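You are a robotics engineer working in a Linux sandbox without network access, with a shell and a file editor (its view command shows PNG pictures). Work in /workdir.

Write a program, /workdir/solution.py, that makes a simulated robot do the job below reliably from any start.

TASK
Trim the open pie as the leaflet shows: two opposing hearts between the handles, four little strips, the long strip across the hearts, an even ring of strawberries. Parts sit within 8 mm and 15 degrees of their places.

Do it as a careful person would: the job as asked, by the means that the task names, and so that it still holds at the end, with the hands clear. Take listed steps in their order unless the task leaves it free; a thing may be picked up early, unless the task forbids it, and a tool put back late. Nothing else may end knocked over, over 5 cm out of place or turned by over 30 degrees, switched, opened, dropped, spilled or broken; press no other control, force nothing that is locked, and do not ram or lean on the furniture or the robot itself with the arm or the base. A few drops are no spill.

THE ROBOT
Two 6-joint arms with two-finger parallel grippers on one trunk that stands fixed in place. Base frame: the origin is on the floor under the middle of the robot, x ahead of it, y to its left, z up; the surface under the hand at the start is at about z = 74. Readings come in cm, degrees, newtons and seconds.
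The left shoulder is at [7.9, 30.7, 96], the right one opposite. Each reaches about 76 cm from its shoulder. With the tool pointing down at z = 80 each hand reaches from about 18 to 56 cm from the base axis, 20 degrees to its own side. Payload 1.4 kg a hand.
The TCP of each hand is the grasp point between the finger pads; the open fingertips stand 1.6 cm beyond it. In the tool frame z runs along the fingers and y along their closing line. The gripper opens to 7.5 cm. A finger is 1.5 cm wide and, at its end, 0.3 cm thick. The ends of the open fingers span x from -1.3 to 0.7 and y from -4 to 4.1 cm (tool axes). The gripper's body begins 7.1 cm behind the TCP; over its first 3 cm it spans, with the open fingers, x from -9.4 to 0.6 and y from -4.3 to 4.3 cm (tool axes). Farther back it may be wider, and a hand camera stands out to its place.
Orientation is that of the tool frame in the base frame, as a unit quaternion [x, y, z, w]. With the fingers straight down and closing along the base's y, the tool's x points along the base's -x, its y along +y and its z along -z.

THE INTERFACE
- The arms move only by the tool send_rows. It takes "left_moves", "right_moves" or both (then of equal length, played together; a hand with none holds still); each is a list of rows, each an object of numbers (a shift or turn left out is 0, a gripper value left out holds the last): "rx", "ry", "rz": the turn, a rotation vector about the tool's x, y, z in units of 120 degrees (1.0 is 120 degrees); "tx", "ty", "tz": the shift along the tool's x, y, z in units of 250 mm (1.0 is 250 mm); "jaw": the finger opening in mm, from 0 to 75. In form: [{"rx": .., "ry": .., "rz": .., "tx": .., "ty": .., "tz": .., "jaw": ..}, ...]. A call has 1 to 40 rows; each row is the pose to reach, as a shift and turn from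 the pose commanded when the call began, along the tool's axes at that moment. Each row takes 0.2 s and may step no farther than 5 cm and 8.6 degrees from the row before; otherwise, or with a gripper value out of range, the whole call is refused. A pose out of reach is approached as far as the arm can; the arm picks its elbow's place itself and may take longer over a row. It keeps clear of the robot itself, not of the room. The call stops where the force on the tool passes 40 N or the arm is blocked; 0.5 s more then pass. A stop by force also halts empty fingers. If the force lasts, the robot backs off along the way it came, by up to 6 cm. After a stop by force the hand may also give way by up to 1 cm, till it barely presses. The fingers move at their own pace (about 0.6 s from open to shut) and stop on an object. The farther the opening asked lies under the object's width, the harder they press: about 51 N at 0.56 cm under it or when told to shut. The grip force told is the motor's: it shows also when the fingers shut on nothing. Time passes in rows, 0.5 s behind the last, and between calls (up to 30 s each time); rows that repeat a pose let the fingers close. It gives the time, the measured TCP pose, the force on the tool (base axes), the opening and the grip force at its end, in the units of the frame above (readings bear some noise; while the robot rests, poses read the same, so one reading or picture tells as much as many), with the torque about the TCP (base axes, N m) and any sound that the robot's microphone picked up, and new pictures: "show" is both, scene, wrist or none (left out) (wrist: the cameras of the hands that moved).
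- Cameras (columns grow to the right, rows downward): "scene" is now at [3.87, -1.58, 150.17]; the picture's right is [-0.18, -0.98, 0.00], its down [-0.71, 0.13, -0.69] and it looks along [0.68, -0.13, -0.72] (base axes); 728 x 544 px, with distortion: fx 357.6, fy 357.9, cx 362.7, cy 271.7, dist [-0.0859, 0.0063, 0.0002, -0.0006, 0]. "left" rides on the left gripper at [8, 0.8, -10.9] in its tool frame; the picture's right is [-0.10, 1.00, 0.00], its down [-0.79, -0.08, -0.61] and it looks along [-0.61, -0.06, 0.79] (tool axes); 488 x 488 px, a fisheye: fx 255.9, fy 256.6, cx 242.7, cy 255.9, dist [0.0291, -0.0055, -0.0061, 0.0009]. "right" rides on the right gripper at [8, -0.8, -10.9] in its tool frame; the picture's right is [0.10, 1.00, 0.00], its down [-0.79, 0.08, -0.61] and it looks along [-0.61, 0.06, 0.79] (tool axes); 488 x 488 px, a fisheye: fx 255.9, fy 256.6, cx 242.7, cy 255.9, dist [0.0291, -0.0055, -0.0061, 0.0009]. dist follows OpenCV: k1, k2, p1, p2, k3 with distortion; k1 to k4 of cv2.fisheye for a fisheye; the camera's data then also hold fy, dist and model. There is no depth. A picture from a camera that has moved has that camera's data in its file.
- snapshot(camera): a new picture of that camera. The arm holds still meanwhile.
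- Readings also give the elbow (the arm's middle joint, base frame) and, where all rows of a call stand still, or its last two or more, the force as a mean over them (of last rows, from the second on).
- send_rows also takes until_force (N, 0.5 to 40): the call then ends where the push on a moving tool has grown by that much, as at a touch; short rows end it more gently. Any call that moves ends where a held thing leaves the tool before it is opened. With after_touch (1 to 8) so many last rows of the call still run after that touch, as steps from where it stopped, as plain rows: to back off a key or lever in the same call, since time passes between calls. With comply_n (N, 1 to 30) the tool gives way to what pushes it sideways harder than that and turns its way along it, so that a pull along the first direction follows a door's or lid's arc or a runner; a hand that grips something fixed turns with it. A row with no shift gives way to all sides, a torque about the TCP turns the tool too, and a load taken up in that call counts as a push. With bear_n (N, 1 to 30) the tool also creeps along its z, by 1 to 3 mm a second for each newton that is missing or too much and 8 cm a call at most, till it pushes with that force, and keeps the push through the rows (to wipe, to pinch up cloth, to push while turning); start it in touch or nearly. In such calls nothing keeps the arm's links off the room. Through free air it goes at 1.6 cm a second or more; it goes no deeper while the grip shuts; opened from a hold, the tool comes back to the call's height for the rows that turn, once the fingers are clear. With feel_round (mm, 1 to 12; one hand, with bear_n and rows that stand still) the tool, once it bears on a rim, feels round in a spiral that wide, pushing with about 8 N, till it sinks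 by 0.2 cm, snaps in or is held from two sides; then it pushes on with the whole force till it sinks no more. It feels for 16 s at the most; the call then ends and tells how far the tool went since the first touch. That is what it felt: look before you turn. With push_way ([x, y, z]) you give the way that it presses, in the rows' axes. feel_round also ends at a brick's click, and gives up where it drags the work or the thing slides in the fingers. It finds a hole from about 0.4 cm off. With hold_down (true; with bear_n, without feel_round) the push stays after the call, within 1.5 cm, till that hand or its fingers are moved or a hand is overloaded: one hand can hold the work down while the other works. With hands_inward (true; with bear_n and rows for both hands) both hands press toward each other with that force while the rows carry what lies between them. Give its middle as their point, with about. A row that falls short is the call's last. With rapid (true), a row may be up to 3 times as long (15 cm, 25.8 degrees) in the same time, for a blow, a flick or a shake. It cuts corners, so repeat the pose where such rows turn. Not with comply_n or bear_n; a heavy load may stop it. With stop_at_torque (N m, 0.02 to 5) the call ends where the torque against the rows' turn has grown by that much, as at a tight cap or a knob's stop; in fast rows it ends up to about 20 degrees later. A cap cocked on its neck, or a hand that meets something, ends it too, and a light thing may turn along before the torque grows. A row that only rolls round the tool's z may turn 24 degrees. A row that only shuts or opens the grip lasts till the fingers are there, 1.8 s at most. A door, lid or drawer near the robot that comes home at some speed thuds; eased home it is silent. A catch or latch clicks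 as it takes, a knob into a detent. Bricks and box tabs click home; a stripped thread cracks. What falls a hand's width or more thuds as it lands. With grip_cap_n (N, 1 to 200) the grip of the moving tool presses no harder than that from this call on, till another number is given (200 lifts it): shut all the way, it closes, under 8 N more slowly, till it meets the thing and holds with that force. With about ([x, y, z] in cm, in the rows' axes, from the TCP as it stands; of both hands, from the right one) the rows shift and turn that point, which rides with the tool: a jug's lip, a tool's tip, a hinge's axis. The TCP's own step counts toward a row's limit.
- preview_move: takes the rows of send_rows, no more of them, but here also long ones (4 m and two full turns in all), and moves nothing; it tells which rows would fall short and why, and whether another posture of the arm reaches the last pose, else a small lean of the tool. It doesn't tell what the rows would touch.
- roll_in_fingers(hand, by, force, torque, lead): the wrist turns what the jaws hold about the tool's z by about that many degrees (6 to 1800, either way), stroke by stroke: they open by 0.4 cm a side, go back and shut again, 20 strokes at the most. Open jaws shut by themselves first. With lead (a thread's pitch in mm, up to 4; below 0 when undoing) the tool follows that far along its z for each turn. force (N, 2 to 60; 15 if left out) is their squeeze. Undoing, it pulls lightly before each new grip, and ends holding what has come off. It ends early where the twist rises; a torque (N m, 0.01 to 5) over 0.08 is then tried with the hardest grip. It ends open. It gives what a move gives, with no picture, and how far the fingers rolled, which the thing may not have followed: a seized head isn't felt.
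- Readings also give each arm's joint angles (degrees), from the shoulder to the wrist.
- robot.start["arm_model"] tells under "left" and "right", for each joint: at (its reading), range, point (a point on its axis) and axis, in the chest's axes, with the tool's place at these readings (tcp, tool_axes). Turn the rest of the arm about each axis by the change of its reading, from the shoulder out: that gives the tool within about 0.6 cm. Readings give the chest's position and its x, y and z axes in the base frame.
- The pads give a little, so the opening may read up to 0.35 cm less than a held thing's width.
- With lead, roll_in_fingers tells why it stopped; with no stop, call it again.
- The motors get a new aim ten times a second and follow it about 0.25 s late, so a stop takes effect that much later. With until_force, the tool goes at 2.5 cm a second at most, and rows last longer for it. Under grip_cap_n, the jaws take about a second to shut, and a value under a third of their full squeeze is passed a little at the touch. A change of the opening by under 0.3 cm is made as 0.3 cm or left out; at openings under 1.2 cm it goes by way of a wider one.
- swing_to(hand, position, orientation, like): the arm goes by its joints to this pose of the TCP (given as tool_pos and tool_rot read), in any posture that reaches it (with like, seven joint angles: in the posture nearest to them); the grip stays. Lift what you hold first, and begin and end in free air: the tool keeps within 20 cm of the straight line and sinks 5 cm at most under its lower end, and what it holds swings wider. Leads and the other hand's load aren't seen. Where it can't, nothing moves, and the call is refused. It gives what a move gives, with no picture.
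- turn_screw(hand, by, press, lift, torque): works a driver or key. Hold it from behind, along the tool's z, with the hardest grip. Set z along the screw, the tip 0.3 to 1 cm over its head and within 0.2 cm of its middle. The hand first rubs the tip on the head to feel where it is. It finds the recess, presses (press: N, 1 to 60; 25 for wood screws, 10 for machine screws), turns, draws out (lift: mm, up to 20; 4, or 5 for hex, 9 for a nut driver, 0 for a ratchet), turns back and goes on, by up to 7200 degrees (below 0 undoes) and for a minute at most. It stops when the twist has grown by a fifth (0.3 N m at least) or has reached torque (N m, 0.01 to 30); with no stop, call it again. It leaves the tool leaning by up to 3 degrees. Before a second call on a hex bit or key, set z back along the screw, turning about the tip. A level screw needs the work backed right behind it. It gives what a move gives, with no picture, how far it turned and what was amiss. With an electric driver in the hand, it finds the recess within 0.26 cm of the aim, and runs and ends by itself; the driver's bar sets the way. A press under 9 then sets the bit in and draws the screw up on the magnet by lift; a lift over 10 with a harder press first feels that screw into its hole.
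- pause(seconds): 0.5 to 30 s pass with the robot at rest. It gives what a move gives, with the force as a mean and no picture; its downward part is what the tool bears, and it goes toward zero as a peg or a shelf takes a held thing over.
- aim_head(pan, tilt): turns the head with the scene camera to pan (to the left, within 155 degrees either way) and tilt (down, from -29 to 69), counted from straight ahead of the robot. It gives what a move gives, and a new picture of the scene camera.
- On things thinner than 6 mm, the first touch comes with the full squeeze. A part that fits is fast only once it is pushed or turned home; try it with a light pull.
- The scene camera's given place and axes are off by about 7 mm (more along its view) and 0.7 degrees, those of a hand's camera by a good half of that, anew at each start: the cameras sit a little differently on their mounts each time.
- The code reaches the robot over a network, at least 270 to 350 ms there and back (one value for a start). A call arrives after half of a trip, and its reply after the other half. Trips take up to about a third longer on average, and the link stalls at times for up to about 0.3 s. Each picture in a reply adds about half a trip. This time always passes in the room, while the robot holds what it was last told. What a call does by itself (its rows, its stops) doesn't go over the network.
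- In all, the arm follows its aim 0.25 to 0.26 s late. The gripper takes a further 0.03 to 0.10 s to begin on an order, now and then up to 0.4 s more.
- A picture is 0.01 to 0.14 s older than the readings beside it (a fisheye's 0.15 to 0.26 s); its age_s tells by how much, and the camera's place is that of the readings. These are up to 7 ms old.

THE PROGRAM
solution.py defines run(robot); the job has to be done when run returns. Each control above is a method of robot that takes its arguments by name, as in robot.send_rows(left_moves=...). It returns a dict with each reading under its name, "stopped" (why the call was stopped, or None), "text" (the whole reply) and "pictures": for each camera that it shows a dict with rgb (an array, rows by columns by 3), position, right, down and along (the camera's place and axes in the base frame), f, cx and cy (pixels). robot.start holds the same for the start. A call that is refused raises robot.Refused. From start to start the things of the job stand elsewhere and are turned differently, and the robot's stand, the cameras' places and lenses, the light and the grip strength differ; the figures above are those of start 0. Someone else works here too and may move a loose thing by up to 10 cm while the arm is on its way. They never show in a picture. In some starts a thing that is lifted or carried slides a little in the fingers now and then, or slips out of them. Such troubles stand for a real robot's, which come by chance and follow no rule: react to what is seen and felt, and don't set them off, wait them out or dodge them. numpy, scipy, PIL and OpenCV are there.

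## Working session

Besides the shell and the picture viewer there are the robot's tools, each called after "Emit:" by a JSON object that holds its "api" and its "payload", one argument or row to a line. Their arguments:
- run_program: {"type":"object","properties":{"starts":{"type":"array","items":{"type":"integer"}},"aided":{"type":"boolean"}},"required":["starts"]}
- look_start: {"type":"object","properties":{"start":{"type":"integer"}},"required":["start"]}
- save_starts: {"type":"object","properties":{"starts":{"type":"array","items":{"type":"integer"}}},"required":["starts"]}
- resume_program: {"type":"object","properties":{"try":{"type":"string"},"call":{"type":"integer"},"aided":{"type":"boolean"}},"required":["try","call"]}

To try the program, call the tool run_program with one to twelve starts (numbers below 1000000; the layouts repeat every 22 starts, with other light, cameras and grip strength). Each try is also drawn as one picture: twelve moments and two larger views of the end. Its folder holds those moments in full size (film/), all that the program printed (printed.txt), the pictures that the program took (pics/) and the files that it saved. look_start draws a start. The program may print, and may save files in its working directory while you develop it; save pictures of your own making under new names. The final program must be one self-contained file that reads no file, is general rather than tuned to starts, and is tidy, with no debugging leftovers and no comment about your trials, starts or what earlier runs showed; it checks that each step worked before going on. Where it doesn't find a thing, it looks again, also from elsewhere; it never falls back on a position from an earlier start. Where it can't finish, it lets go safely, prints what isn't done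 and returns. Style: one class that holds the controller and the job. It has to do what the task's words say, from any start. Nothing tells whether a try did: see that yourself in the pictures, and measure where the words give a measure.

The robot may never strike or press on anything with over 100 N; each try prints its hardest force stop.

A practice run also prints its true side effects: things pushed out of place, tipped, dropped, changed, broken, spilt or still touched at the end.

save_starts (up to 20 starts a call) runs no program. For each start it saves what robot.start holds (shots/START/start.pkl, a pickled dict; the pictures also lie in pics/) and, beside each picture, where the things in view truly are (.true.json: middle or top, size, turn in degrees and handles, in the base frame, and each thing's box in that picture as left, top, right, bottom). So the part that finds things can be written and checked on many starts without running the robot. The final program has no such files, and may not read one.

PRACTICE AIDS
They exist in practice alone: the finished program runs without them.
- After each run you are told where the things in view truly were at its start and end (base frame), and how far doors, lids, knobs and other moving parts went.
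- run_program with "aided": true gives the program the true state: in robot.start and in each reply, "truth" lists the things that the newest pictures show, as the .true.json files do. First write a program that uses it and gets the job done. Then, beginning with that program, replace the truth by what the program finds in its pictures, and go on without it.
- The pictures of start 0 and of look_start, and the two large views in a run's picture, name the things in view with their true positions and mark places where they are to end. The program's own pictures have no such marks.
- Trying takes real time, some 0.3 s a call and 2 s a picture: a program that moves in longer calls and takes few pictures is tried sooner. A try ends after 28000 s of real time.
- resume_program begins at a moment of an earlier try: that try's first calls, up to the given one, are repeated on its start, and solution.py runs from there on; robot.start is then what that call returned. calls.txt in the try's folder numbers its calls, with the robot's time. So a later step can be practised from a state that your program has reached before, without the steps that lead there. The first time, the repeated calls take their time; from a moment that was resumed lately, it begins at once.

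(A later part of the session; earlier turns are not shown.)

```bash
cd /workdir; cat src/p5_job.py
```

```text
    # ---- Handling the parts ----

    def pick(self, move):
        """Take a thing in the planned hold, steering by the hand's camera."""
        hand, thing, hold = move.hand, move.thing, move.hold

        def target():
            pose = max(alike(thing.kind, self.pose(thing)), key=lambda pose: np.sum(pose[:3, :3] * move.start[:3, :3]))
            change = unrigid(inverse(move.start) @ pose)
            if thing.lost or length(change[:3]) > 1.5 or length(change[3:]) > 20:
                raise Trouble(f"a {thing.kind} is not where it was")
            return pose @ hold.tool

        def cost(jaw):
            return self.pose_costs(hand, target()[None], jaw, self.heights([thing]))[0]

        self.make_way_for(hand)
        jaw = hold.jaw + WIDER * (cost(hold.jaw + WIDER) < cost(hold.jaw) + 0.5)
        self.hover(hand, target(), jaw=jaw)
        if not np.isfinite(cost(jaw - 0.3)):
            raise Trouble(f"there is no room to take a {thing.kind} this way")
        self.come_down(hand, target, 2.5 if thing.kind == "berry" else 1.5)
        if not (self.pinch_berry if thing.kind == "berry" else self.pinch_pastry)(hand, hold):
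            self.suppose(thing, self.pose(thing), [0.5, 0.5, 0.05, 0.3, 0.3, 10.0])
            self.set_jaw(hand, jaw)
            raise Trouble(f"the fingers did not get a {thing.kind} properly")
        seat = rigid(unrigid(inverse(self.tool_pose(hand)) @ target()) * [1, 0, 1, 0, 1, 0]) @ inverse(hold.tool)
        squashed = apply(seat, SHAPES[thing.kind]) * [1, min(self.jaw(hand) / hold.width, 1), 1]
        self.arms[hand].held = Record(thing=thing, hold=hold, seat=seat, shape=apply(inverse(seat), squashed),
                                      source=target() @ inverse(hold.tool))
        self.suppose(thing, seat, SEATED, hand)
        thing.place = None
        self.rise(hand, look=True)

    def check_grip(self, hand):
        held = self.arms[hand].held
        if self.grip_force(hand) < 0.45:
            self.let_go(hand, spread=(1.5, 30.0))
            held.thing.lost = True
            raise Trouble(f"a {held.thing.kind} slipped out of the fingers")

    def let_go(self, hand, spread=(0.3, 5.0)):
        held = self.arms[hand].held
        pose, self.arms[hand].held = self.pose(held.thing), None
        self.suppose_resting(held.thing, pose[:3, 3], self.yaw(held.thing, pose),
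                             held.thing.kind == "berry" and pose[Z, Z] < 0.8, spread)
        self.set_jaw(hand, held.hold.jaw)

    def put(self, hand, goal):
        """Set the held thing down in a pose, steering by the hand's camera. A pose on the pie rides with it."""
        held, pie, on_pie = self.arms[hand].held, self.pose(self.pie), self.on_pie(goal[:3, 3])

        def target():
            self.check_grip(hand)
            wanted = self.pose(self.pie) @ inverse(pie) @ goal if on_pie else goal
            if on_pie and (self.pie.lost or length(wanted[:3, 3] - goal[:3, 3]) > 2.0):
                raise Trouble("the pie is not where it was")
            if clearance(apply(wanted, 0.7 * SHAPES[held.thing.kind]), self.heights()[0]) < -0.2:
                raise Trouble(f"there is no room to put down a {held.thing.kind}")
            tool, seat = wanted @ held.hold.tool, self.local_pose(held.thing)
            if held.thing.kind != "berry":
                tool = turn(Z, -unrigid(tool @ seat @ inverse(wanted))[3 + Z]) @ tool
            return raised(shift(wanted[:3, 3] - (tool @ seat)[:3, 3]) @ tool, 0.05)

        self.hover(hand, target())
        self.come_down(hand, target, 1.2)
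        self.let_go(hand)
        self.rise(hand, look=True)

    def put_away(self, hand):
        """Set the held thing down on the easiest free spot, or else where it came from."""
        held = self.arms[hand].held
        leans = (0.0, RIGHTING_LEAN, LYING_TILT) if held.thing.kind == "berry" else (0.0,)
        poses = np.vstack([self.free_spots(held.thing, lean).reshape(-1, 4, 4) for lean in leans] + [held.source[None]])
        costs = self.pose_costs(hand, poses @ held.hold.tool, held.hold.jaw, self.heights())
        costs += 0.02 * length(poses[:, :3, 3] - self.position(held.thing))
        costs[-1] = 100.0
        self.put(hand, poses[np.argmin(costs)])

    def put_below(self, hand):
        """Set the held thing down on whatever is under it."""
        thing, tool = self.arms[hand].held.thing, self.tool_pose(hand)
        points = np.vstack([apply(tool, np.vstack(hand_points(self.jaw(hand)))), apply(self.pose(thing), SHAPES[thing.kind])])
        try:
            self.reach(hand, raised(tool, 0.2 - clearance(points, self.heights()[0])))
        finally:
            self.let_go(hand, spread=(1.5, 30.0))

    def recover(self, hand):
        """After trouble: get the hand up and empty."""
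        for put_down in (self.put_away, self.put_away, self.put_below, None):
            try:
                if self.arms[hand].held:
                    self.check_grip(hand)
                tips = apply(self.tool_pose(hand), hand_points(self.jaw(hand))[0])
                if clearance(tips, self.heights()[0]) < HOVER / 2:
                    self.rise(hand, look=True)
                if not self.arms[hand].held:
                    return
                put_down(hand)
            except (Trouble, self.robot.Refused) as trouble:
                print("Trouble:", trouble)

    def carry_out(self, move):
        try:
            self.pick(move)
            self.put(move.hand, move.goal)
        except (Trouble, self.robot.Refused) as trouble:
            print("Trouble:", trouble)
            move.thing.setbacks += 1
            self.recover(move.hand)

    # ---- Sliding the pie ----

    def pie_frame(self):
        """The pie's pose with y along its handles and x away from the robot."""
        return max(self.pose(self.pie) @ turn(Z, np.array([90.0, 270.0])), key=lambda pose: pose[X, X])

    def hooks(self, distance):
        """Poses in the pie's frame in which the shut fingers stand behind the handles, to pull it that far."""
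        frame, hooks = self.pie_frame(), {}
        maps = self.heights(without=[part for part in self.parts if not self.is_on_pie(part)])
        steepest = 54.0 if min(self.reaches(frame[:3, 3])) < 51 else 66.0
        inward, tilt, depth = combinations(np.arange(0.0, 50.0, 8.0), np.arange(38.0, steepest, 3.0), [0.7, 0.2])
        along = frame @ shift(np.linspace(0.0, 1.0, 5)[:, None, None] * [-distance - HOOK_GAP, 0, 0])
        body, boards = hand_points(0.0)[1], cv2.dilate(self.ground, disc(MARGINS[1] / CELL))
        for hand in HANDS:
            tools = (shift([3.05 + HOOK_GAP, SIDE[hand] * 14.5, HANDLE - TABLE - 0.2])
                     @ hand_turn(-SIDE[hand] * inward, tilt) @ shift(np.c_[0 * depth - 0.7, 0 * depth, depth]))
            costs = sum(self.awkwardness(hand, raised(along[[0, -1]] @ tools, above)).sum(0) for above in (0.0, HOVER))
            room = np.minimum(clearance(apply(frame @ tools, body), maps[0]),
                              clearance(apply(along @ tools, body), boards).min(0) - 0.3)
            costs += np.where(room < -0.15, np.inf, (inward / 30) ** 2 - 6 * depth + np.maximum(tilt - 53, 0) / 2)
            if not np.isfinite(costs.min()):
                return None
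            hooks[hand] = tools[np.argmin(costs)]
        return hooks

    def is_on_pie(self, part):
        return part.origin is not None and self.on_pie(self.position(part))

    def swept(self, distance, hooks):
        """The points that the pie, and the hands that pull it, pass through."""
        pie = [revolved([(0.0, 11.2), (1.6, 12.1), (3.2, 12.9)], 90), apply(turn(Z, 90), np.vstack(HANDLE_SHAPES))]
        hands = [apply(hook, np.vstack(hand_points(0.0))) for hook in hooks.values()]
        along = self.pie_frame() @ shift(np.linspace(0.2, 1.0, 30)[:, None] * [-distance, 0, 0])
        return np.vstack([*apply(along, np.vstack(pie + hands)), apply(self.pie_frame(), np.vstack(hands))])

    def in_the_way(self, distance, hooks):
        swept = self.swept(distance, hooks)
        return [part for part in self.resting() if not part.lost and not self.is_on_pie(part)
                and clearance(swept, self.heights(only=[part])[1]) < 0.3]

    def slide_pie(self, distance):
        """Pull the pie toward the robot, with a finger behind each handle."""
        hooks = self.hooks(distance)
        for hand in HANDS:
            self.hover(hand, self.pie_frame() @ hooks[hand], jaw=3.0)
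            self.set_jaw(hand, 0.0)
        if self.pie.lost or self.in_the_way(distance, hooks):
            raise Trouble("the pie's way is not clear")
        for hand in HANDS:
            self.come_down(hand, lambda: self.pie_frame() @ hooks[hand], 3.0)
        frame, before = self.pie_frame(), self.pose(self.pie)
        try:
            self.drag(frame, hooks, distance + HOOK_GAP)
        finally:
            done = max(-self.hook_shifts(frame, hooks)[:, X].mean() - HOOK_GAP, 0.0)
            self.suppose(self.pie, shift(-done * frame[:3, X]) @ before, [1.0, 1.0, 0.02, 0.02, 0.02, 5.0])
            self.take_along(before)
            for clear in ([0.0, 0.0, 0.0], HOOK_GAP * frame[:3, X], [0.0, 0.0, HOVER]):
                self.send({hand: self.line(hand, shift(clear) @ self.tool_pose(hand)) for hand in HANDS}, pace=0.5)
        for hand in HANDS:
            self.reach(hand, raised(self.tool_pose(hand), 3.0), jaw=4.0, look=True)

    def hook_shifts(self, frame, hooks):
        return np.array([(inverse(frame) @ self.tool_pose(hand) - hooks[hand])[:3, 3] for hand in HANDS])

    def drag(self, frame, hooks, distance):
        """Pull in short steps, each with just the force that it takes. A finger that rides up bears down."""
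        forces, got, rise, step, stalls = np.zeros(2), np.zeros(2), np.zeros(2), HOOK_GAP, 0
        while got.mean() < distance - 0.5 and stalls < 3 and rise.max() < 1.8:
            aims = np.minimum(0.7 * got + 0.3 * got.mean() + step, distance)
            pushes = -np.c_[forces, np.zeros(2), 2.0 * np.maximum(rise - 0.5, 0)] @ frame[:3, :3].T
            self.send({hand: self.line(hand, frame @ shift([-aim, 0, 0]) @ hooks[hand]) for hand, aim in zip(HANDS, aims)},
                      pace=0.25, pushes=dict(zip(HANDS, pushes)))
            before, (got, _, rise) = got, self.hook_shifts(frame, hooks).T * [[-1], [1], [1]]
            progress = np.mean(got - before)
            stalls = (stalls + 1) * (progress < 0.3 and forces.max() == PULL_FORCE)
            forces = np.clip(forces + np.clip(3.0 * (aims - got), -1.5, 2.0), 0.0, PULL_FORCE)
            step = np.clip(2.0 * progress, 0.8, 2.0)

    def pull_needed(self):
        """How far the pie should come so that both hands can work all over it, as far as the boards allow."""
        frame = self.pie_frame()
        boards = cv2.dilate(self.ground, disc(1.2 / CELL))
        for distance in np.arange(28.0):
            middle, further = apply(frame, np.array([[-distance, 0, 0], [-distance - 1, 0, 0]]))
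            front = further[:2] + circle(11.0, 72)[20:53]
            if max(self.reaches(middle)) < 52 or further[X] < 41 or boards[cells(front)].max() > TABLE + 0.1:
                break
        return next((pull for pull in (distance, min(distance, 5.0)) if pull > 3 and self.hooks(pull)), 0.0)

    def fetch_pie(self):
        """Bring the pie within easy reach, after clearing its way."""
        for _ in range(16):
            self.keep_track()
            distance = 0.0 if self.pie.lost else self.pull_needed()
            if not distance:
                break
            hooks, lane = self.hooks(distance), np.zeros(MAP_SHAPE, np.uint8)
            draw(lane, self.swept(distance, hooks), 1)
            self.reserved, blockers = lane > 0, self.in_the_way(distance, hooks)
            try:
                if blockers:
                    move = self.move_aside(blockers)
                    if move is None:
                        break
                    self.carry_out(move)
                else:
                    self.slide_pie(distance)
            except (Trouble, self.robot.Refused) as trouble:
                print("Trouble:", trouble)
                for hand in HANDS:
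                    self.recover(hand)
        self.reserved[:] = False

    # ---- The job ----

    def goals(self, index):
        """The poses that are right for a place of the design."""
        kind, along, across, yaw = DESIGN[index]
        pie = self.pose(self.pie)
        floor = FILLING + PASTRY_THICKNESS * (kind == "long strip")
        return alike(kind, resting_pose(kind, (pie @ [along, across, 0, 1])[:2], floor, bearing(pie[:3, X]) + yaw))

    def miss(self, part, index):
        """How far a part is from a place: in cm, and in degrees."""
        errors = unrigid(inverse(self.goals(index)) @ self.pose(part))
        return length(errors[0, :3]), (90.0 * self.is_lying(part) if part.kind == "berry" else length(errors[:, 3:]).min())

    def open_places(self):
        """Match the parts that lie right with their places, and give the places that are left, in their order."""
        for part in self.resting():
            slack, part.place = 1.0 + 0.4 * (part.place is not None or part.setbacks > 2), None
            for index in (index for index, (kind, *_) in enumerate(DESIGN) if kind == part.kind and not part.lost):
                distance, angle = self.miss(part, index)
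                if distance < 0.45 * slack and angle < 8.0 * slack:
                    part.place = index
        places = set(range(len(DESIGN))) - {part.place for part in self.parts}
        kinds = [kind for kind, *_ in DESIGN]
        return sorted(places, key=lambda index: (kinds.index(kinds[index]), -self.goals(index)[0, X, 3]))

    def next_move(self, places):
        """The move that best serves the first of the open places, or another of its kind."""
        kind = DESIGN[places[0]][0]
        loose = [part for part in self.resting() if part.place is None and not part.lost]
        parts = [part for part in loose if part.kind == kind]
        strays = [part for part in loose if self.is_on_pie(part)]
        if any(part.kind != kind for part in strays):
            return self.move_aside(strays)
        parts = strays or parts
        standing = [part for part in parts if not self.is_lying(part)]
        places = [index for index in places if DESIGN[index][0] == kind]
        if strays:
            places.sort(key=lambda index: self.miss(strays[0], index)[0])
        for leans in ([0.0], [-10.0, 10.0]) if kind.endswith("strip") else ([0.0],):
            for index in places[:3] if standing else ():
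                goals = (self.goals(index)[:, None] @ turn(X, np.array(leans))).reshape(-1, 4, 4)
                move = self.best_move(standing, lambda part: raised(goals, leans[-1] / 100))
                if move:
                    return move
        lying = [part for part in parts if self.is_lying(part)]
        move = self.best_move(lying, lambda part: self.free_spots(part, RIGHTING_LEAN)[:, 0])
        if move is None:
            neighbours = [other for other in loose if other not in parts
                          and any(length(self.position(other) - self.position(part)) < 8 for part in parts)]
            move = self.move_aside([part for part in parts + neighbours if part.setbacks < 8])
            if move:
                move.thing.setbacks += 1
        return move

    def trim(self):
        """Fill the open places one by one, until a last look finds them all filled."""
        checked, searches = False, 0
        for _ in range(70):
            self.keep_track()
            places = self.open_places()
            move = self.next_move(places) if places and not self.pie.lost else None
            if move:
                self.carry_out(move)
                checked = False
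            elif not places and not checked:
                self.inspect()
                checked = True
            elif places and searches < 4:
                kind = DESIGN[places[0]][0]
                self.look_closely([part for part in self.resting() if part.kind == kind and part.place is None])
                self.search()
                searches += 1
            else:
                break

    def inspect(self):
        middle = self.position(self.pie) + [0, 0, FILLING - TABLE]
        for twist in (-30.0, 30.0):
            self.look_at(self.nearer_hand(middle), middle, twist)

    def run(self):
        try:
            self.get_bearings()
            self.fetch_pie()
            self.trim()
        except (Trouble, self.robot.Refused) as trouble:
            print("Trouble:", trouble)
        for hand in HANDS:
            self.recover(hand)
        self.park()
        left = range(len(DESIGN)) if self.pie.origin is None else self.open_places()
        print("Not done: " + ", ".join(DESIGN[index][0] for index in left) if left else "The pie is trimmed.")


def run(robot):
    PieTrimmer(robot).run()
```

```bash
cd /workdir; cat src/p2_see.py
```

```text
class PieTrimmer:
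    def __init__(self, robot):
        self.robot, self.reading = robot, robot.start
        self.state, self.spread = np.zeros(0), np.zeros((0, 0))
        self.head = self.allot(HEAD_SPREAD)
        self.arms = {hand: self.new_arm(hand) for hand in HANDS}
        self.pie = self.new_thing("pie")
        self.parts = [self.new_thing(kind) for kind, *_ in DESIGN]
        self.tint, self.looks = {}, 0
        self.ground = np.full(MAP_SHAPE, TABLE, np.float32)
        self.table, self.clutter = np.ones(MAP_SHAPE, bool), np.zeros(MAP_SHAPE, bool)
        self.reserved = np.zeros(MAP_SHAPE, bool)

    # ---- What is known: the filter's state ----

    def allot(self, spread):
        slots = np.arange(len(spread)) + len(self.state)
        self.state = np.r_[self.state, np.zeros(len(spread))]
        self.spread = np.pad(self.spread, (0, len(spread)))
        self.spread[slots, slots] = np.square(spread)
        return slots

    def new_arm(self, hand):
        q = self.joints(hand)
        mount = inverse(shift(arm_base(hand)) @ forward(q)) @ self.told_pose(self.reading["pictures"][hand])
        arm = Record(slots=self.allot(ARM_SPREAD), mount=mount, last_look=q, lean=0.0, command=q, in_step=False,
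                     lag=FRICTION_LAG.copy(), sag=np.zeros(6), parked=False, held=None)
        self.state[arm.slots[SLACK]] = BACKLASH
        return arm

    def new_thing(self, kind):
        return Record(kind=kind, slots=self.allot(np.zeros(6)), origin=None, hand=None, seen=-1, lost=True,
                      sought=False, place=None, setbacks=0, doubts=0)

    def joints(self, hand):
        angles, side = self.reading[hand + "_joint angles"], SIDE[hand]
        return np.array([-side * angles[0], angles[1], angles[3] - ELBOW_KINK, angles[4] + ELBOW_KINK,
                         -side * (angles[5] - 90), -side * angles[6]])

    def jaw(self, hand):
        return self.reading[hand + "_gripper_width"]

    def arm_errors(self, hand, state):
        """Where the arm's base truly is, and by how much its joints truly differ from their readings."""
        arm = self.arms[hand]
        errors = state[..., arm.slots]
        offset = errors[..., OFFSET] + errors[..., LOCAL]
        offset[..., 0] -= errors[..., SLACK] * arm.lean
        return shift(arm_base(hand)) @ rigid(errors[..., STAND]), offset

    def tool_pose(self, hand, q=None, state=None):
        base, offset = self.arm_errors(hand, self.state if state is None else state)
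        return base @ forward((self.joints(hand) if q is None else q) + offset)

    def joints_for(self, hand, pose):
        base, offset = self.arm_errors(hand, self.state)
        return backward(inverse(base) @ pose) - offset

    @staticmethod
    def told_pose(picture):
        pose = shift(picture["position"])
        left, _, right = np.linalg.svd(np.transpose([picture[axis] for axis in ("right", "down", "along")]))
        pose[:3, :3] = left @ right
        return pose

    def camera_pose(self, view, state=None):
        state = self.state if state is None else state
        if view.camera == "scene":
            return self.told_pose(view.lens) @ rigid(state[..., self.head])
        arm = self.arms[view.camera]
        return self.tool_pose(view.camera, state=state) @ arm.mount @ rigid(state[..., arm.slots[MOUNT]])

    def local_pose(self, thing, state=None):
        """A thing's pose in the room, or in the hand that holds it."""
        if thing.kind == "fingers":
            return thing.origin
        error = rigid((self.state if state is None else state)[..., thing.slots])
        pose = error @ thing.origin
        pose[..., :3, 3] = error[..., :3, 3] + thing.origin[:3, 3]
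        return pose

    def pose(self, thing, state=None):
        pose = self.local_pose(thing, state)
        return self.tool_pose(thing.hand, state=state) @ pose if thing.hand else pose

    def position(self, thing):
        return self.pose(thing)[:3, 3]

    def suppose(self, thing, pose, spread, hand=None):
        """Forget where the thing was, and take it to be about here."""
        thing.origin, thing.hand = pose, hand
        self.state[thing.slots] = self.spread[thing.slots] = self.spread[:, thing.slots] = 0
        self.spread[thing.slots, thing.slots] = np.square(spread)

    def suppose_resting(self, thing, spot, yaw, lying=False, spread=(1.5, 30.0)):
        floor, doubt = self.floor_under(thing, spot)
        pose = resting_pose(thing.kind, spot, floor, yaw, LYING_TILT * lying)
        rock = 0.02 if thing is self.pie else 0.3 + 10 * doubt
        spin = 0.0 if thing.kind == "berry" and not lying else spread[1]
        self.suppose(thing, pose, [spread[0], spread[0], doubt, rock, rock, spin])

    def floor_under(self, thing, spot):
        """The height of what a thing at this spot rests on, and how sure that is."""
        if thing is self.pie:
            return TABLE, 0.02
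        if self.on_pie(spot):
            under = [other for other in self.resting() if other is not thing and other.kind == "heart"
                     and thing.kind == "long strip" and length(self.position(other)[:2] - spot[:2]) < 5]
            return FILLING + PASTRY_THICKNESS * bool(under), 0.08
        around = self.ground[cells(spot[:2] + circle(1.5, 8))]
        if np.ptp(around) == 0:
            return float(around[0]), 0.04
        return (TABLE + BOARD) / 2, 0.4

    def on_pie(self, spot):
        return self.pie.origin is not None and length(spot[:2] - self.position(self.pie)[:2]) < 12.0

    def resting(self):
        return [part for part in self.parts if part.origin is not None and not part.hand]

    def is_lying(self, thing):
        return thing.kind == "berry" and self.pose(thing)[Z, Z] < 0.8

    def yaw(self, thing, pose=None):
        pose = self.pose(thing) if pose is None else pose
        return bearing(pose[:3, Z] if thing.kind == "berry" and pose[Z, Z] < 0.8 else pose[:3, X])

    # ---- Seeing ----

    def make_view(self, camera, picture):
        """Turn a picture into colour fields, and mark what the hand itself hides."""
        view = Record(camera=camera, lens=picture)
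        image = cv2.GaussianBlur(np.asarray(picture["rgb"], np.float32), (0, 0), 0.8)
        view.hidden = np.ones(image.shape[:2], np.uint8)
        view.hidden[4:-4, 4:-4] = 0
        if camera != "scene":
            rows, columns = np.indices(view.hidden.shape)
            view.hidden[np.hypot(columns - picture["cx"], rows - picture["cy"]) > 1.08 * picture["f"]] = 1
        if camera not in self.tint:
            pixels = self.pixels(view, np.c_[(*combinations(np.arange(28, 76), np.arange(-70, 40)),
                                              np.full(48 * 110, TABLE))])
            colours = sample(image, pixels)[:, 0]
            grey = colours[(colours.min(1) > 50) & (np.ptp(colours, axis=1) < 0.22 * colours.max(1))]
            self.tint[camera] = np.median(grey / grey.mean(1, keepdims=True), 0) if len(grey) else np.ones(3)
        view.image = image / self.tint[camera].astype(np.float32)
        red, green, blue = np.moveaxis(view.image, -1, 0)
        redness = (red - green) / (red + green + 8)
        cream = np.clip(((green - blue) / (green + blue + 30) - 0.2 * np.maximum(redness, 0)) / 0.085, 0, 1)
        ripe = 1.15 * np.log(np.maximum(red - green, 17) + 10) + 2.35 * np.maximum((red - blue) / (red + blue + 8), 0.45)
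        view.fields = {"ripe": cv2.morphologyEx(ripe - 4.85, cv2.MORPH_CLOSE, disc(2)), "red": np.clip(redness / 0.45, 0, 1), "cream": cream,
                       "pale": np.clip((0.38 - redness) / 0.3, 0, 1), "filling": np.clip((redness - 0.12) / 0.4, 0, 1),
                       "blue": np.clip((blue - red) / (blue + red + 20) / 0.065, 0, 1),
                       "dark": -np.log(red + 12) / 0.7, "bright": np.log(red + 12) / 0.3}
        return view

    def pixels(self, view, points):
        return project(view.lens, apply(inverse(self.camera_pose(view)), points))

    def hide_hand(self, view):
        jaw, tool = self.jaw(view.camera), self.tool_pose(view.camera)
        for solid in (*fingers(FINGER_END, jaw), *fingers(FINGER_ROOT, jaw), PALM, MOTOR):
            fill_hull(view.hidden, self.pixels(view, apply(tool, solid)), 1, rim=3)

    def silhouettes(self, view, things, rim):
        mask = np.zeros_like(view.hidden)
        into_camera = inverse(self.camera_pose(view))
        for thing in things:
            points = apply(into_camera @ self.pose(thing), SHAPES[thing.kind])
            if unit(points.mean(0))[Z] > 0.1:
                fill_hull(mask, project(view.lens, points), 1, rim)
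        return mask

    def crust_mask(self, view):
        mask, pie = self.silhouettes(view, [self.pie], 1), self.pose(self.pie)
        filling = filling_outline((inverse(pie) @ self.camera_pose(view))[:3, 3])[0] * [0.97, 0.97, 1]
        fill_hull(mask, self.pixels(view, apply(pie, filling)), 0)
        return mask

    def edges_of(self, view, thing, eye):
        """The outlines of a thing that can be followed: points, normals, colour fields and model error."""
        if thing.kind == "pie":
            return [(*filling_outline(eye), ["filling"], 0.08), (*handles_outline(eye), ["blue"], 0.06)]
        if thing.kind == "fingers":
            pairs = [outline(finger, eye, 70) for finger in fingers(FINGER_END, self.jaw(view.camera))]
            return [(points[points[:, Z] > -0.5], normals[points[:, Z] > -0.5], ["dark"], 0.03)
                    for points, normals in pairs]
        points, normals = outline(self.arms[thing.hand].held.shape if thing.hand else SHAPES[thing.kind], eye, 40)
        real = (thing.kind != "heart") | (abs(points[:, X]) > 0.9) | (points[:, Y] < 0)
        if thing.kind == "berry":
            return [(points, normals, *((["ripe"], 0.12) if self.is_on_pie(thing) else (["red", "ripe"], 0.035)))]
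        return [(points[real], normals[real], ["pale", "cream"], 0.035)]

    def fit(self, view, thing):
        """Pull a thing's outline onto the edges in a view. Gives the filter's update and how well it fits."""
        camera_slots = self.head if view.camera == "scene" else self.arms[view.camera].slots
        slots = thing.slots if thing.hand and thing.kind != "fingers" else np.r_[camera_slots, thing.slots]
        prior = self.spread[np.ix_(slots, slots)]
        nudges = np.zeros((len(slots) + 1, len(self.state)))
        nudges[np.arange(len(slots)) + 1, slots] = 1e-3
        others = [other for other in self.parts if other is not thing and not other.lost]
        covered = self.silhouettes(view, others, 2) | view.hidden
        if thing.kind in PINCHES and not self.pie.lost:
            covered |= self.crust_mask(view)
        behind_pie = covered | self.silhouettes(view, [self.pie] * (thing is not self.pie and not self.pie.lost), 2)
        change, reach, focal = np.zeros(len(slots)), None, view.lens["f"]
        result = Record(shown=0.0, misfit=1.0, surprise=0.0, gain=None)
        for rounds_left in range(12, 0, -1):
            states = self.state + nudges
            states[:, slots] += change
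            poses = self.pose(thing, states)
            relative = inverse(self.camera_pose(view, states)) @ poses
            if unit(relative[0, :3, 3])[Z] < 0.2:
                return result
            found, total, shown = [], 0, 0
            for points, normals, fields, error in self.edges_of(view, thing, inverse(relative[0])[:3, 3]):
                if not len(points):
                    continue
                seen_at = apply(relative, points)
                normals = normals @ relative[0, :3, :3].T
                pixels = project(view.lens, seen_at[0])
                across = unit(project(view.lens, seen_at[0] + 0.01 * normals) - pixels)
                scale = focal / length(seen_at[0])
                slope = 1e3 * np.einsum("nkj,kj->kn", seen_at[1:] - seen_at[0], normals) * scale[:, None]
                if reach is None:
                    reach = np.clip(2 + 2.5 * np.sqrt(np.sum(slope @ prior * slope, 1).mean()), 4, 70)
                offset, good = find_edges([view.fields[name] for name in fields], pixels, across, reach)
                low = apply(poses[0], points)[:, Z] < FILLING - 0.5
                free = [np.where(low, sample(behind_pie, at, 1)[:, 0], sample(covered, at, 1)[:, 0]) == 0
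                        for at in (pixels, pixels + offset[:, None] * across)]
                total, shown = total + len(points), shown + free[0].sum()
                miss = np.sum(rays(view.lens, pixels + offset[:, None] * across) * normals, 1) * focal
                found.append(np.c_[miss, np.hypot(0.3, error * scale), slope][good & free[0] & free[1]])
            found = np.vstack(found)
            result.shown = shown / total
            if len(found) < 8:
                return Record(shown=result.shown, misfit=1.0, surprise=0.0, gain=None)
            miss, noise, slope = found[:, 0], found[:, 1], found[:, 2:]
            weight = 1 / (1 + (miss / np.maximum(reach / 2, 2 * noise)) ** 2) ** 2 / noise ** 2
            weight *= min(1.0, (30 if thing is self.pie else 12) / shown)
            weights = np.diag(weight) - np.outer(weight, weight) / (weight.sum() + 4.0)
            information = slope.T @ weights @ slope
            solver = np.linalg.inv(np.eye(len(slots)) + information @ prior)
            gain = solver @ slope.T @ weights @ (miss + slope @ change)
            step, change = slope @ (prior @ gain - change), prior @ gain
            if reach <= 3 and (abs(step).max() < 0.3 or rounds_left == 1):
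                break
            reach = max(3.0, min(0.65 * reach, 3.0 * 1.6 ** (rounds_left - 3)))
        miss = miss - step
        miss -= np.clip(np.median(miss), -1, 1)
        result.misfit = (np.minimum((miss / (3 * noise)) ** 2, 1).sum() + shown - len(miss)) / shown
        result.surprise, result.slots = gain @ prior @ gain, slots
        result.gain, result.shrink = gain, solver @ information
        return result

    def accept(self, thing, fit):
        link = self.spread[:, fit.slots]
        self.state += link @ fit.gain
        self.spread -= link @ fit.shrink @ link.T
        self.spread = (self.spread + self.spread.T) / 2
        thing.seen, thing.lost, thing.sought, thing.doubts = self.looks, False, False, 0

    def try_guess(self, view, thing, guess):
        self.suppose_resting(thing, *guess, spread=(2.0, 12.0) if thing is self.pie else (0.6, 25.0))
        return self.fit(view, thing)

    def best_guess(self, view, thing, spot):
        """The resting pose (spot, yaw, lying) near a spot in which a thing fits a view best, and its misfit."""
        if thing.kind == "berry":
            in_ring = self.on_pie(spot) and any(length(self.goals(index)[0, :2, 3] - spot[:2]) < 0.9 for index in RING)
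            guesses = [(spot, 0.0, False)] + [(spot, yaw, True) for yaw in range(0, 360, 45) if not in_ring]
        else:
            count = {"heart": 10, "little strip": 5, "long strip": 12, "pie": 12}[thing.kind]
            guesses = [(spot, yaw, False) for yaw in np.arange(count) * SYMMETRY[thing.kind] / count]
        before, scores = (self.state.copy(), self.spread.copy(), thing.origin), []
        for guess in guesses:
            fit = self.try_guess(view, thing, guess)
            scores.append(fit.misfit + 0.04 * guess[2] + (fit.shown < 0.45))
        self.state, self.spread, thing.origin = before
        return Record(guess=guesses[np.argmin(scores)], misfit=min(scores))

    def adopt(self, view, thing, guess):
        before = None if thing.origin is None else self.pose(thing)
        fit = self.try_guess(view, thing, guess)
        if fit.gain is not None:
            self.accept(thing, fit)
        if thing is self.pie and before is not None:
            self.take_along(before)

    def take_along(self, before):
        """The pie has moved from this pose, and with it all that lies on it."""
        after = min(alike("pie", self.pose(self.pie)), key=lambda pose: -pose[:3, X] @ before[:3, X])
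        self.pie.origin = self.pie.origin @ inverse(self.pose(self.pie)) @ after
        for part in self.resting():
            if length(self.position(part)[:2] - before[:2, 3]) < 12.0:
                self.suppose(part, after @ inverse(before) @ self.pose(part), [0.3, 0.3, 0.08, 1.0, 1.0, 2.0])

    def follow(self, view, thing):
        """Check a thing at the place where it is believed to be. A part on the pie is given one more chance."""
        fit = self.fit(view, thing)
        good = fit.shown > 0.3 and fit.misfit < 0.45 and fit.surprise < 25
        eye = self.camera_pose(view)[:3, 3]
        distance = length(self.position(thing) - eye)
        near = distance < 36 and (eye[Z] - FILLING > 0.42 * distance or not self.is_on_pie(thing))
        gone = fit.shown > 0.6 and (near or view.camera == "scene") and (fit.misfit > 0.6 or fit.surprise > 25)
        settled = thing is not self.pie and self.is_on_pie(thing) and not thing.lost
        thing.doubts += gone
        vague = not good or thing.kind == "berry" and fit.misfit > 0.12
        if near and fit.shown > 0.6 and (thing.doubts > 1 if settled else vague):
            best = self.best_guess(view, thing, self.position(thing))
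            if best.misfit < (0.6 * fit.misfit if good else 0.3) and not self.is_taken(thing, best.guess[0]):
                return self.adopt(view, thing, best.guess)
        if good:
            self.accept(thing, fit)
        elif gone and thing.doubts > settled:
            thing.lost = True

    def follow_held(self, view, hand):
        """See how the thing sits in the fingers; it may have slid."""
        held = self.arms[hand].held
        for spread, misfit in ((SEATED, 0.25), (SLID, 0.3)):
            self.suppose(held.thing, held.seat, spread, hand)
            fit = self.fit(view, held.thing)
            if fit.misfit < misfit and fit.surprise < 12:
                self.accept(held.thing, fit)
                held.seat = self.local_pose(held.thing) if spread is SLID else held.seat
                return
        self.suppose(held.thing, held.seat, SEATED, hand)

    def is_taken(self, thing, spot):
        return any(other is not thing and other.kind == thing.kind and not other.lost
                   and length(self.position(other)[:2] - spot[:2]) < 1.5 for other in self.resting())

    def candidates(self, view, kind):
        """Spots where a patch of the kind's colour and size shows that no known thing accounts for."""
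        known = [thing for thing in self.parts if not thing.lost and kind != "pie"]
        mask = view.fields["red" if kind in ("berry", "pie") else "cream"] > 0.55
        if kind == "berry" and not self.pie.lost:
            filling = mask & (self.silhouettes(view, [self.pie], 2) > 0)
            fallen = any(part.lost and part.origin is not None and part.kind == kind for part in self.parts)
            level = np.median(view.fields["ripe"][filling]) + 0.6 if fallen and filling.any() else np.inf
            mask &= ~filling | (view.fields["ripe"] > level)
        mask &= (view.hidden == 0) & (self.silhouettes(view, known, 2) == 0)
        mask = cv2.morphologyEx(mask.astype(np.uint8), cv2.MORPH_OPEN, disc(1))
        mask = cv2.morphologyEx(mask, cv2.MORPH_CLOSE, disc(1))
        count, labels, stats, middles = cv2.connectedComponentsWithStats(mask)
        least, most = {"heart": (7, 26), "little strip": (2, 9), "long strip": (6, 22),
                       "berry": (2.5, 24), "pie": (100, 480)}[kind]
        camera, spots = self.camera_pose(view), []
        for label in np.flatnonzero(stats[1:, cv2.CC_STAT_AREA] > 15) + 1:
            pixels = middles[label][None]
            if kind == "berry":
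                depth = ndimage.gaussian_filter(ndimage.distance_transform_edt(labels == label), 1.0)
                tops = (depth == ndimage.maximum_filter(depth, 5)) & (depth > 0.7 * depth.max())
                pixels = np.argwhere(tops)[:4, ::-1]
            for ray in rays(view.lens, pixels) @ camera[:3, :3].T:
                if ray[Z] > -0.2:
                    continue
                upper, lower = (camera[:3, 3] + ray * (height - camera[Z, 3]) / ray[Z]
                                for height in (FILLING + 0.4, BOARD + (0.9 if kind == "berry" else 0.4)))
                spot = upper if kind == "pie" or self.on_pie(upper) else lower
                area = stats[label, cv2.CC_STAT_AREA] * (length(spot - camera[:3, 3]) / view.lens["f"]) ** 2
                by_table = self.table[cells(spot[:2] + circle(8.0))].any() and not self.clutter[cells(spot)]
                if least < area < most and by_table and min(self.reaches(spot)) < 81:
                    spots.append(spot)
        return spots

    def discover(self, view, kind):
        """Give the lost things of a kind the unexplained patches that fit best."""
        lost = [thing for thing in (self.pie, *self.parts) if thing.kind == kind and thing.lost and not thing.hand]
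        finds = [self.best_guess(view, lost[0], spot) for spot in (self.candidates(view, kind) if lost else [])]
        for find in sorted(finds, key=lambda find: find.misfit):
            spot = find.guess[0]
            lost.sort(key=lambda thing: 15 if thing.origin is None else length(self.position(thing) - spot))
            if lost and find.misfit < 0.35 and not self.is_taken(lost[0], spot):
                self.adopt(view, lost.pop(0), find.guess)

    def study(self, view):
        """Bring everything that is known up to date with a view."""
        self.looks += 1
        if view.camera != "scene":
            arm, q = self.arms[view.camera], self.joints(view.camera)
            kept, slots = 0.93 * np.exp(-length(q - arm.last_look) / 50), arm.slots[LOCAL]
            arm.last_look = q
            self.state[slots] *= kept
            self.spread[slots] *= kept
            self.spread[:, slots] *= kept
            self.spread[slots, slots] += (1 - kept ** 2) * LOCAL_SPREAD ** 2
            if not arm.held:
                tips = Record(kind="fingers", slots=np.zeros(0, int), origin=np.eye(4), hand=view.camera)
                fit = self.fit(view, tips)
                if fit.misfit < 0.4:
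                    self.accept(tips, fit)
            self.hide_hand(view)
            if arm.held:
                self.follow_held(view, view.camera)
        if self.pie.origin is not None:
            self.follow(view, self.pie)
        self.discover(view, "pie")
        middle = self.camera_pose(view)[:3, 3]
        for thing in sorted(self.resting(), key=lambda part: length(self.position(part) - middle)):
            self.follow(view, thing)
        for kind in ("long strip", "heart", "little strip", "berry"):
            self.discover(view, kind)

    def map_table(self, view):
        """Map the table's top, the two boards on it, and whatever else stands there."""
        rows, columns = np.indices(MAP_SHAPE).reshape(2, -1)
        points = np.c_[np.c_[rows, columns] * CELL + MAP_CORNER, np.full(len(rows), BOARD)]
        pixels = self.pixels(view, points).reshape(MAP_SHAPE + (2,))
        image = np.log(cv2.GaussianBlur(view.image, (0, 0), 1.2) + 10)
        rough = np.hypot(cv2.Sobel(image, -1, 1, 0), cv2.Sobel(image, -1, 0, 1)).max(2) / 8
        plain = (rough < 0.022) & (np.ptp(image, axis=2) < 0.17) & (view.hidden == 0)
        patches = []
        for field, narrowest in ((plain, 6), (view.fields["red"] > 0.6, 12)):
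            mask = cv2.morphologyEx(sample(field.astype(np.uint8), pixels), cv2.MORPH_OPEN, disc(narrowest))
            _, labels, stats, _ = cv2.connectedComponentsWithStats(mask, connectivity=4)
            patches.append(labels == np.argmax(stats[1:, cv2.CC_STAT_AREA]) + 1)
        table, accounted = np.zeros(MAP_SHAPE, np.uint8), patches[0].astype(np.uint8)
        fill_hull(table, np.argwhere(patches[0])[:, ::-1], 1)
        fill_hull(accounted, np.argwhere(patches[1])[:, ::-1], 1, rim=int(6 / CELL))
        self.table, self.ground[:] = table > 0, TABLE
        for field in (image.min(2) / 0.2, view.fields["red"] / 0.4):
            corners = find_board(sample(field, pixels))
            fill_hull(self.ground, corners, BOARD)
            fill_hull(accounted, corners, 1, rim=int(3 / CELL))
        unknown = (self.table & (accounted == 0)).astype(np.uint8)
        self.clutter = cv2.morphologyEx(unknown, cv2.MORPH_OPEN, disc(5.5 / CELL)) > 0
```

```bash
cd /workdir; cat dev/devlog.py; cat dev/xfar.py; cat dev/build.py; cat dev/ed.py; cat dev/off.py; ls dev runs | head -100
```

```text
import pickle, time, traceback, os
LIMIT, SEARCHES = 2200, 8
np.set_printoptions(precision=2, suppress=True, linewidth=200)
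NAME = {'thick pastry heart': 'heart', 'little pastry strip': 'little strip', 'long pastry strip': 'long strip', 'hulled strawberry': 'berry', 'open strawberry pie': 'pie'}


def plain(x):
    if isinstance(x, Record):
        return {'__rec__': id(x), **{k: plain(v) for k, v in x.__dict__.items()}}
    if isinstance(x, dict):
        return {k: plain(v) for k, v in x.items()}
    if isinstance(x, list):
        return [plain(v) for v in x]
    return x


class Dev(PieTrimmer):
    n = 0
    stage = ''
    maps = None

    def say(self, *a):
        print('%3d %5.1f' % (self.n, self.reading['t']), *a, flush=True)

    def name(self, t):
        return 'pie' if t is self.pie else '%s%d' % (t.kind.replace(' ', '_'), self.parts.index(t))

    def call(self, control, **a):
        self.n += 1
        if self.reading['t'] > LIMIT:
            raise TimeoutError('dev time limit')
        super().call(control, **a)
        self.calls = getattr(self, 'calls', [])
        self.calls.append(dict(n=self.n, control=control, stage=self.stage, cmd={h: self.arms[h].command.copy() for h in HANDS}, hands=[h for h in HANDS if h + '_moves' in a],
                               r={k: v for k, v in self.reading.items() if k != 'pictures'}))
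        if self.reading['stopped']:
            self.say('STOPPED', self.reading['stopped'])

    def dump(self, name):
        d = {k: v for k, v in self.__dict__.items() if k not in ('robot', 'calls', 'ground', 'table', 'clutter', 'reserved', 'maps')}
        d['reading'] = dict(self.reading, pictures={c: {k: v for k, v in p.items() if k != 'rgb'} for c, p in self.reading['pictures'].items()})
        d['maps'] = [cv2.imencode('.png', m.astype(np.uint8))[1] for m in (self.ground > 74.1, self.table, self.clutter, self.reserved)]
        pickle.dump(plain(d), open(name, 'wb'))

    def study(self, view):
        self.dump('s%03d_%s.pkl' % (self.n, view.camera))
        before = [t.lost for t in (self.pie, *self.parts)]
        cam = self.camera_pose(view)
        t0 = time.process_time()
        super().study(view)
        now = self.camera_pose(view)
        ch = [('-' if t.lost else '+') + self.name(t) for t, b in zip((self.pie, *self.parts), before) if t.lost != b]
        held = view.camera != 'scene' and self.arms[view.camera].held
        self.say('   look', view.camera, self.stage, '%.1fs' % (time.process_time() - t0), 'cam', unrigid(inverse(cam) @ now), 'seen', sum(t.seen == self.looks for t in self.parts), 'pie' * (self.pie.seen == self.looks), *ch,
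                 *(('held', held.thing.seen == self.looks, self.state[held.thing.slots]) if held else ()))

    def truth_of(self, t):
        T = [x for x in self.reading.get('truth') or [] if NAME.get(x['name']) == t.kind]
        if T:
            x = min(T, key=lambda x: length(self.position(t)[:2] - x['centre'][:2]))
            return 'true %s yaw %s tilt %s' % (x['centre'], x['yaw'], x['tilt'])
        return ''

    def reach(self, hand, pose, **o):
        super().reach(hand, pose, **o)
        if VERBOSE:
            self.say('      reach err', self.tool_pose(hand)[:3, 3] - pose[:3, 3], unrigid(inverse(pose) @ self.tool_pose(hand))[3:], 'F', self.reading[hand + '_ft_force'])

    def settle(self, hand, pose):
        super().settle(hand, pose)
        self.say('     settled', self.tool_pose(hand)[:3, 3] - pose[:3, 3])

    def set_jaw(self, hand, jaw, **o):
        b = self.jaw(hand)
        super().set_jaw(hand, jaw, **o)
        self.grips = getattr(self, 'grips', []) + ['%d>%d/%d' % (b * 100 + .5, self.jaw(hand) * 100 + .5, self.grip_force(hand) * 10 + .5)]

    def pinch_berry(self, *a):
        self.grips = []
        ok = super().pinch_berry(*a)
        self.say('     grip', ok, *self.grips)
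        return ok

    def pinch_pastry(self, hand, *a):
        self.grips = []
        ok = super().pinch_pastry(hand, *a)
        self.say('     grip', ok, *self.grips, self.jaw(hand), self.grip_force(hand))
        return ok

    def pick(self, m):
        tool = m.start @ m.hold.tool
        tilt = lambda p: np.degrees(np.arccos(-p[2, 2]))
        self.say('PICK', self.name(m.thing), m.hand, 'cost %.1f' % m.cost, 'at', m.start[:3, 3], 'lying' * int(m.start[2, 2] < .8), 'to', m.goal[:3, 3], 'tilt %.0f/%.0f' % (tilt(tool), tilt(m.goal @ m.hold.tool)), 'slant %.2f' % tool[2, 1], 'w %.2f' % m.hold.width, 'jaw %.1f' % m.hold.jaw, 'q', self.joints_for(m.hand, tool).round())
        self.stage = 'pick'
        super().pick(m)

    def put(self, hand, goal):
        t = self.arms[hand].held.thing
        self.stage = 'put'
        super().put(hand, goal)
        i = min((i for i, d in enumerate(DESIGN) if d[0] == t.kind), key=lambda i: self.miss(t, i)[0])
        self.say('PUT', self.name(t), 'seen' if t.seen == self.looks else 'LOST' if t.lost else 'UNSEEN', self.position(t), 'yaw %.0f' % self.yaw(t), 'lying' * int(self.is_lying(t)), 'off', self.position(t) - goal[:3, 3], 'miss %d %.2f %.0f' % (i, *self.miss(t, i)) if self.is_on_pie(t) else '', self.truth_of(t))
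        self.stage = ''

    def slide_pie(self, d):
        self.say('SLIDE', d, self.position(self.pie), self.yaw(self.pie))
        self.stage = 'slide'
        super().slide_pie(d)
        self.stage = ''
        self.say('SLID', self.position(self.pie), self.yaw(self.pie), self.pie.lost, self.truth_of(self.pie))

    def send(self, paths, **o):
        super().send(paths, **o)
        if o.get('pushes'):
            self.say('      loaded', *[(self.tool_pose(h)[:3, 3], (self.arms[h].command - self.joints(h)).round(1), o['pushes'][h].round(1)) for h in paths])

    def search(self):
        self.say('SEARCH', *[self.name(t) for t in self.missing()])
        self.searches = getattr(self, 'searches', 0) + 1
        if self.searches > SEARCHES:
            raise TimeoutError('dev search limit')
        super().search()

    def world(self):
        for t in (self.pie, *self.parts):
            self.say('  ', self.name(t), 'LOST' * t.lost, *((self.position(t), 'yaw %.0f' % self.yaw(t), 'lying' * int(self.is_lying(t)), t.place, '%.2f %.0f' % self.miss(t, t.place) if t.place is not None else '') if t.origin is not None else ()))

    def get_bearings(self):
        super().get_bearings()
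        self.world()
        self.dump('world.pkl')
        if STOP == 'bearings':
            raise Trouble('stop')

    def fetch_pie(self):
        super().fetch_pie()
        if STOP == 'fetch':
            raise Trouble('stop')

    def run(self):
        t0 = time.time()
        try:
            super().run()
        except Exception:
            print(traceback.format_exc())
        self.world()
        self.dump('end.pkl')
        pickle.dump(self.calls, open('calls.pkl', 'wb'))
        print('real %.0f s, cpu %.0f s' % (time.time() - t0, time.process_time()))


def run(robot):
    import contextlib, sys
    with open('log.txt', 'w') as f, contextlib.redirect_stdout(f):
        Dev(robot).run()
    L = open('log.txt').read().splitlines()
    print('\n'.join(x[:110] for x in L if x.startswith(('Trouble', 'Not done', 'The pie', 'real', 'Traceback')))[-900:])


class Dev(Dev):
    def fetch_pie(self):
        r = lambda p: length((self.position(p) - self.arm_errors('right', self.state)[0][:3, 3])[:2])
        for _ in range(7):
            self.keep_track()
            B = [p for p in self.resting() if p.kind == 'berry' and not p.lost]
            far = [p for p in B if r(p) > (64 if self.is_lying(p) else 70)]
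            self.say('FAR', *['%s:%.1f%s' % (self.name(p), r(p), 'L' * int(self.is_lying(p))) for p in far])
            if not far:
                break
            m = self.move_aside(far)
            if m is None:
                near = [p for p in B if p not in far and any(length(self.position(p) - self.position(f) + [8, -2, 0]) < 13 for f in far)]
                for f in far:
                    draw(lane := np.zeros(MAP_SHAPE, np.uint8), self.position(f) + np.c_[circle(15.0), np.zeros(24)] - [10, -2, 0], 1)
                    self.reserved |= lane > 0
                m = self.move_aside(near)
                self.reserved[:] = False
            if m is None:
                break
            self.carry_out(m)
        raise Trouble('stop')
import sys,glob
core=''.join(open(f).read() for f in sorted(glob.glob('/workdir/src/p?_*.py')))
mode=sys.argv[1] if len(sys.argv)>1 else 'dev'
if mode!='final':
    core+='\nVERBOSE, STOP = %r, %r\n'%('v' in sys.argv[2:],mode)+open('/workdir/dev/devlog.py').read()
if mode.startswith('x'):
    core+=open('/workdir/dev/%s.py'%mode).read()
compile(core,'solution.py','exec')
open('/workdir/solution.py','w').write(core); print(mode,len(core.splitlines()),'lines')
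import sys
def rep(f,a,b,n=1):
    f='/workdir/'+(f if '/' in f else 'src/'+{'1':'p1_head','2':'p2_see','3':'p3_move','4':'p4_plan','5':'p5_job'}[f]+'.py'); s=open(f).read()
    assert s.count(a)>=1,('missing',f,a[:70]); assert n==0 or s.count(a)==n,('many',s.count(a),a[:70]); open(f,'w').write(s.replace(a,b))
def between(f,a,b,new):
    f='/workdir/'+(f if '/' in f else 'src/'+{'1':'p1_head','2':'p2_see','3':'p3_move','4':'p4_plan','5':'p5_job'}[f]+'.py'); s=open(f).read()
    assert s.count(a)==1,('start',s.count(a),a); i=s.index(a); j=s.index(b,i+1) if b else len(s); open(f,'w').write(s[:i]+new+s[j:])
import sys,pickle,time,json,glob,os; sys.path.insert(0,'/workdir/dev')
import lib
exec(''.join(open(f).read() for f in sorted(glob.glob('/workdir/src/p?_*.py')))+'\nVERBOSE,STOP=False,""\n'+open('/workdir/dev/devlog.py').read())
def overlay(c,view,k=2,gain=1.25):
    im=cv2.resize(np.ascontiguousarray(view.lens['rgb']),None,fx=k,fy=k,interpolation=cv2.INTER_CUBIC).astype(float)*gain
    im[cv2.resize(view.hidden,None,fx=k,fy=k,interpolation=0)>0]+=[0,0,40]
    cam=c.camera_pose(view); L=[t for t in (c.pie,*c.parts) if t.origin is not None]
    if view.camera!='scene': L.append(Record(kind='fingers',origin=np.eye(4),hand=view.camera,seen=c.looks,lost=False))
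    for t in L:
        rel=inverse(cam)@c.pose(t)
        if unit(rel[:3,3])[2]<.2: continue
        col=(0,255,0) if t.seen==c.looks else (255,0,255) if t.lost else (255,255,0)
        if t.kind=='berry' and c.is_lying(t) and t.seen==c.looks: col=(0,255,255)
        for P,N,*_ in c.edges_of(view,t,inverse(rel)[:3,3]):
            for u,v in (project(view.lens,apply(rel,P))+.5)*k:
                if 0<=u<im.shape[1]-1 and 0<=v<im.shape[0]-1: im[int(v):int(v)+1+(k>1),int(u):int(u)+1+(k>1)]=col
    return im if view.camera=='scene' else im[::-1,::-1]
def mapim(c):
    im=np.zeros(MAP_SHAPE+(3,)); im[c.table]=110; im[c.ground>74.1]=(200,200,120); im[c.clutter]=(60,60,200)
    for t in (c.pie,*c.parts):
        if t.origin is not None: draw(im,apply(c.pose(t),SHAPES[t.kind]),(255,0,255) if t.lost else (0,255,255) if t.kind=='berry' and c.is_lying(t) else (200,0,0) if t.kind in('berry','pie') else (255,255,255))
    return im[::-1,::-1]
def unplain(x,memo):
    if isinstance(x,dict):
        if '__rec__' in x:
            if x['__rec__'] not in memo: memo[x['__rec__']]=Record(**{k:unplain(v,memo) for k,v in x.items() if k!='__rec__'})
            return memo[x['__rec__']]
        return {k:unplain(v,memo) for k,v in x.items()}
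    if isinstance(x,list): return [unplain(v,memo) for v in x]
    return x
def restore(path,cls=None):
    d=unplain(pickle.load(open(path,'rb')),{}); c=object.__new__(cls or PieTrimmer); c.__dict__.update(d)
    g,c.table,c.clutter,c.reserved=[cv2.imdecode(m,0)>0 for m in d['maps']]; c.ground=np.where(g,BOARD,TABLE).astype(np.float32)
    for t in (c.pie,*c.parts): t.__dict__.setdefault('doubts',0); t.__dict__.setdefault('sought',False)
    return c
def rundir(tag):
    return sorted(glob.glob('/workdir/runs/'+(tag if '_' in tag else '*_start'+tag)))[-1]
def step(tag,n,cam='*',cls=None):
    "controller before the study of call n, and its view"
    d=rundir(tag); f=glob.glob('%s/s%03d_%s.pkl'%(d,n,cam))[0]; cam=f.split('_')[-1][:-4]; c=restore(f,cls); p=c.reading['pictures'][cam]
    best=None
    for g in glob.glob('%s/pics/*_%s.json'%(d,cam)):
        j=json.load(open(g)); e=length(np.array(j['position'])-p['position'])+length(np.array(j['along'])-p['along'])+abs(j['age_s']-p['age_s'])
        if best is None or e<best[0]: best=e,g
    p['rgb']=cv2.imread(best[1][:-4]+'png')[:,:,::-1].copy()
    return c,c.make_view(cam,p)
def looks(tag): return [(int(os.path.basename(f)[1:].split('_')[0]),f.split('_')[-1][:-4]) for f in sorted(glob.glob(rundir(tag)+'/s[0-9]*.pkl'),key=lambda f:int(os.path.basename(f)[1:].split('_')[0]))]
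def grid(ims,w):
    h=max(i.shape[0] for i in ims); v=max(i.shape[1] for i in ims); ims=[np.pad(i,((0,h-i.shape[0]),(0,v-i.shape[1]),(0,0))) for i in ims]; ims+=[0*ims[0]]*(-len(ims)%w)
    return np.vstack([np.hstack(ims[i:i+w]) for i in range(0,len(ims),w)])
dev:
a1.py
a10.py
a2.py
a3.py
a4.py
a5.py
a6.py
a7.py
a8.py
a9.py
air.py
b1.py
b2.py
b3.py
b4.py
base.py
build.py
c1.py
c2.py
cl.py
d1.py
d2.py
d3.py
d4.py
d5.py
d6.py
devlog.py
e1.py
e2.py
e3.py
e4.py
e5.py
e6.py
e7.py
e8.py
e9.py
ed.py
exp1.py
far.py
fit.py
fr.py
gf.py
lg.sh
lib.py
m1.py
m2.py
m3.py
off.py
plot.py
show.py
t1.py
t2.py
t3.py
t4.py
xbody.py
xfar.py
xgrip.py

runs:
002_start1
004_start8
005_start8
006_start8
007_start8
008_start0
009_start0
010_start13
011_start20
011_start8
011_start9
012_start0
013_start0
014_start1
014_start2
015_start0
015_start3
016_start0
016_start1
016_start3
016_start5
017_start0
017_start1
017_start3
017_start5
018_start0
018_start1
018_start2
018_start3
018_start4
018_start6
019_start0
019_start1
019_start2
019_start3
019_start4
019_start6
019_start7
019_start9
020_start0
```

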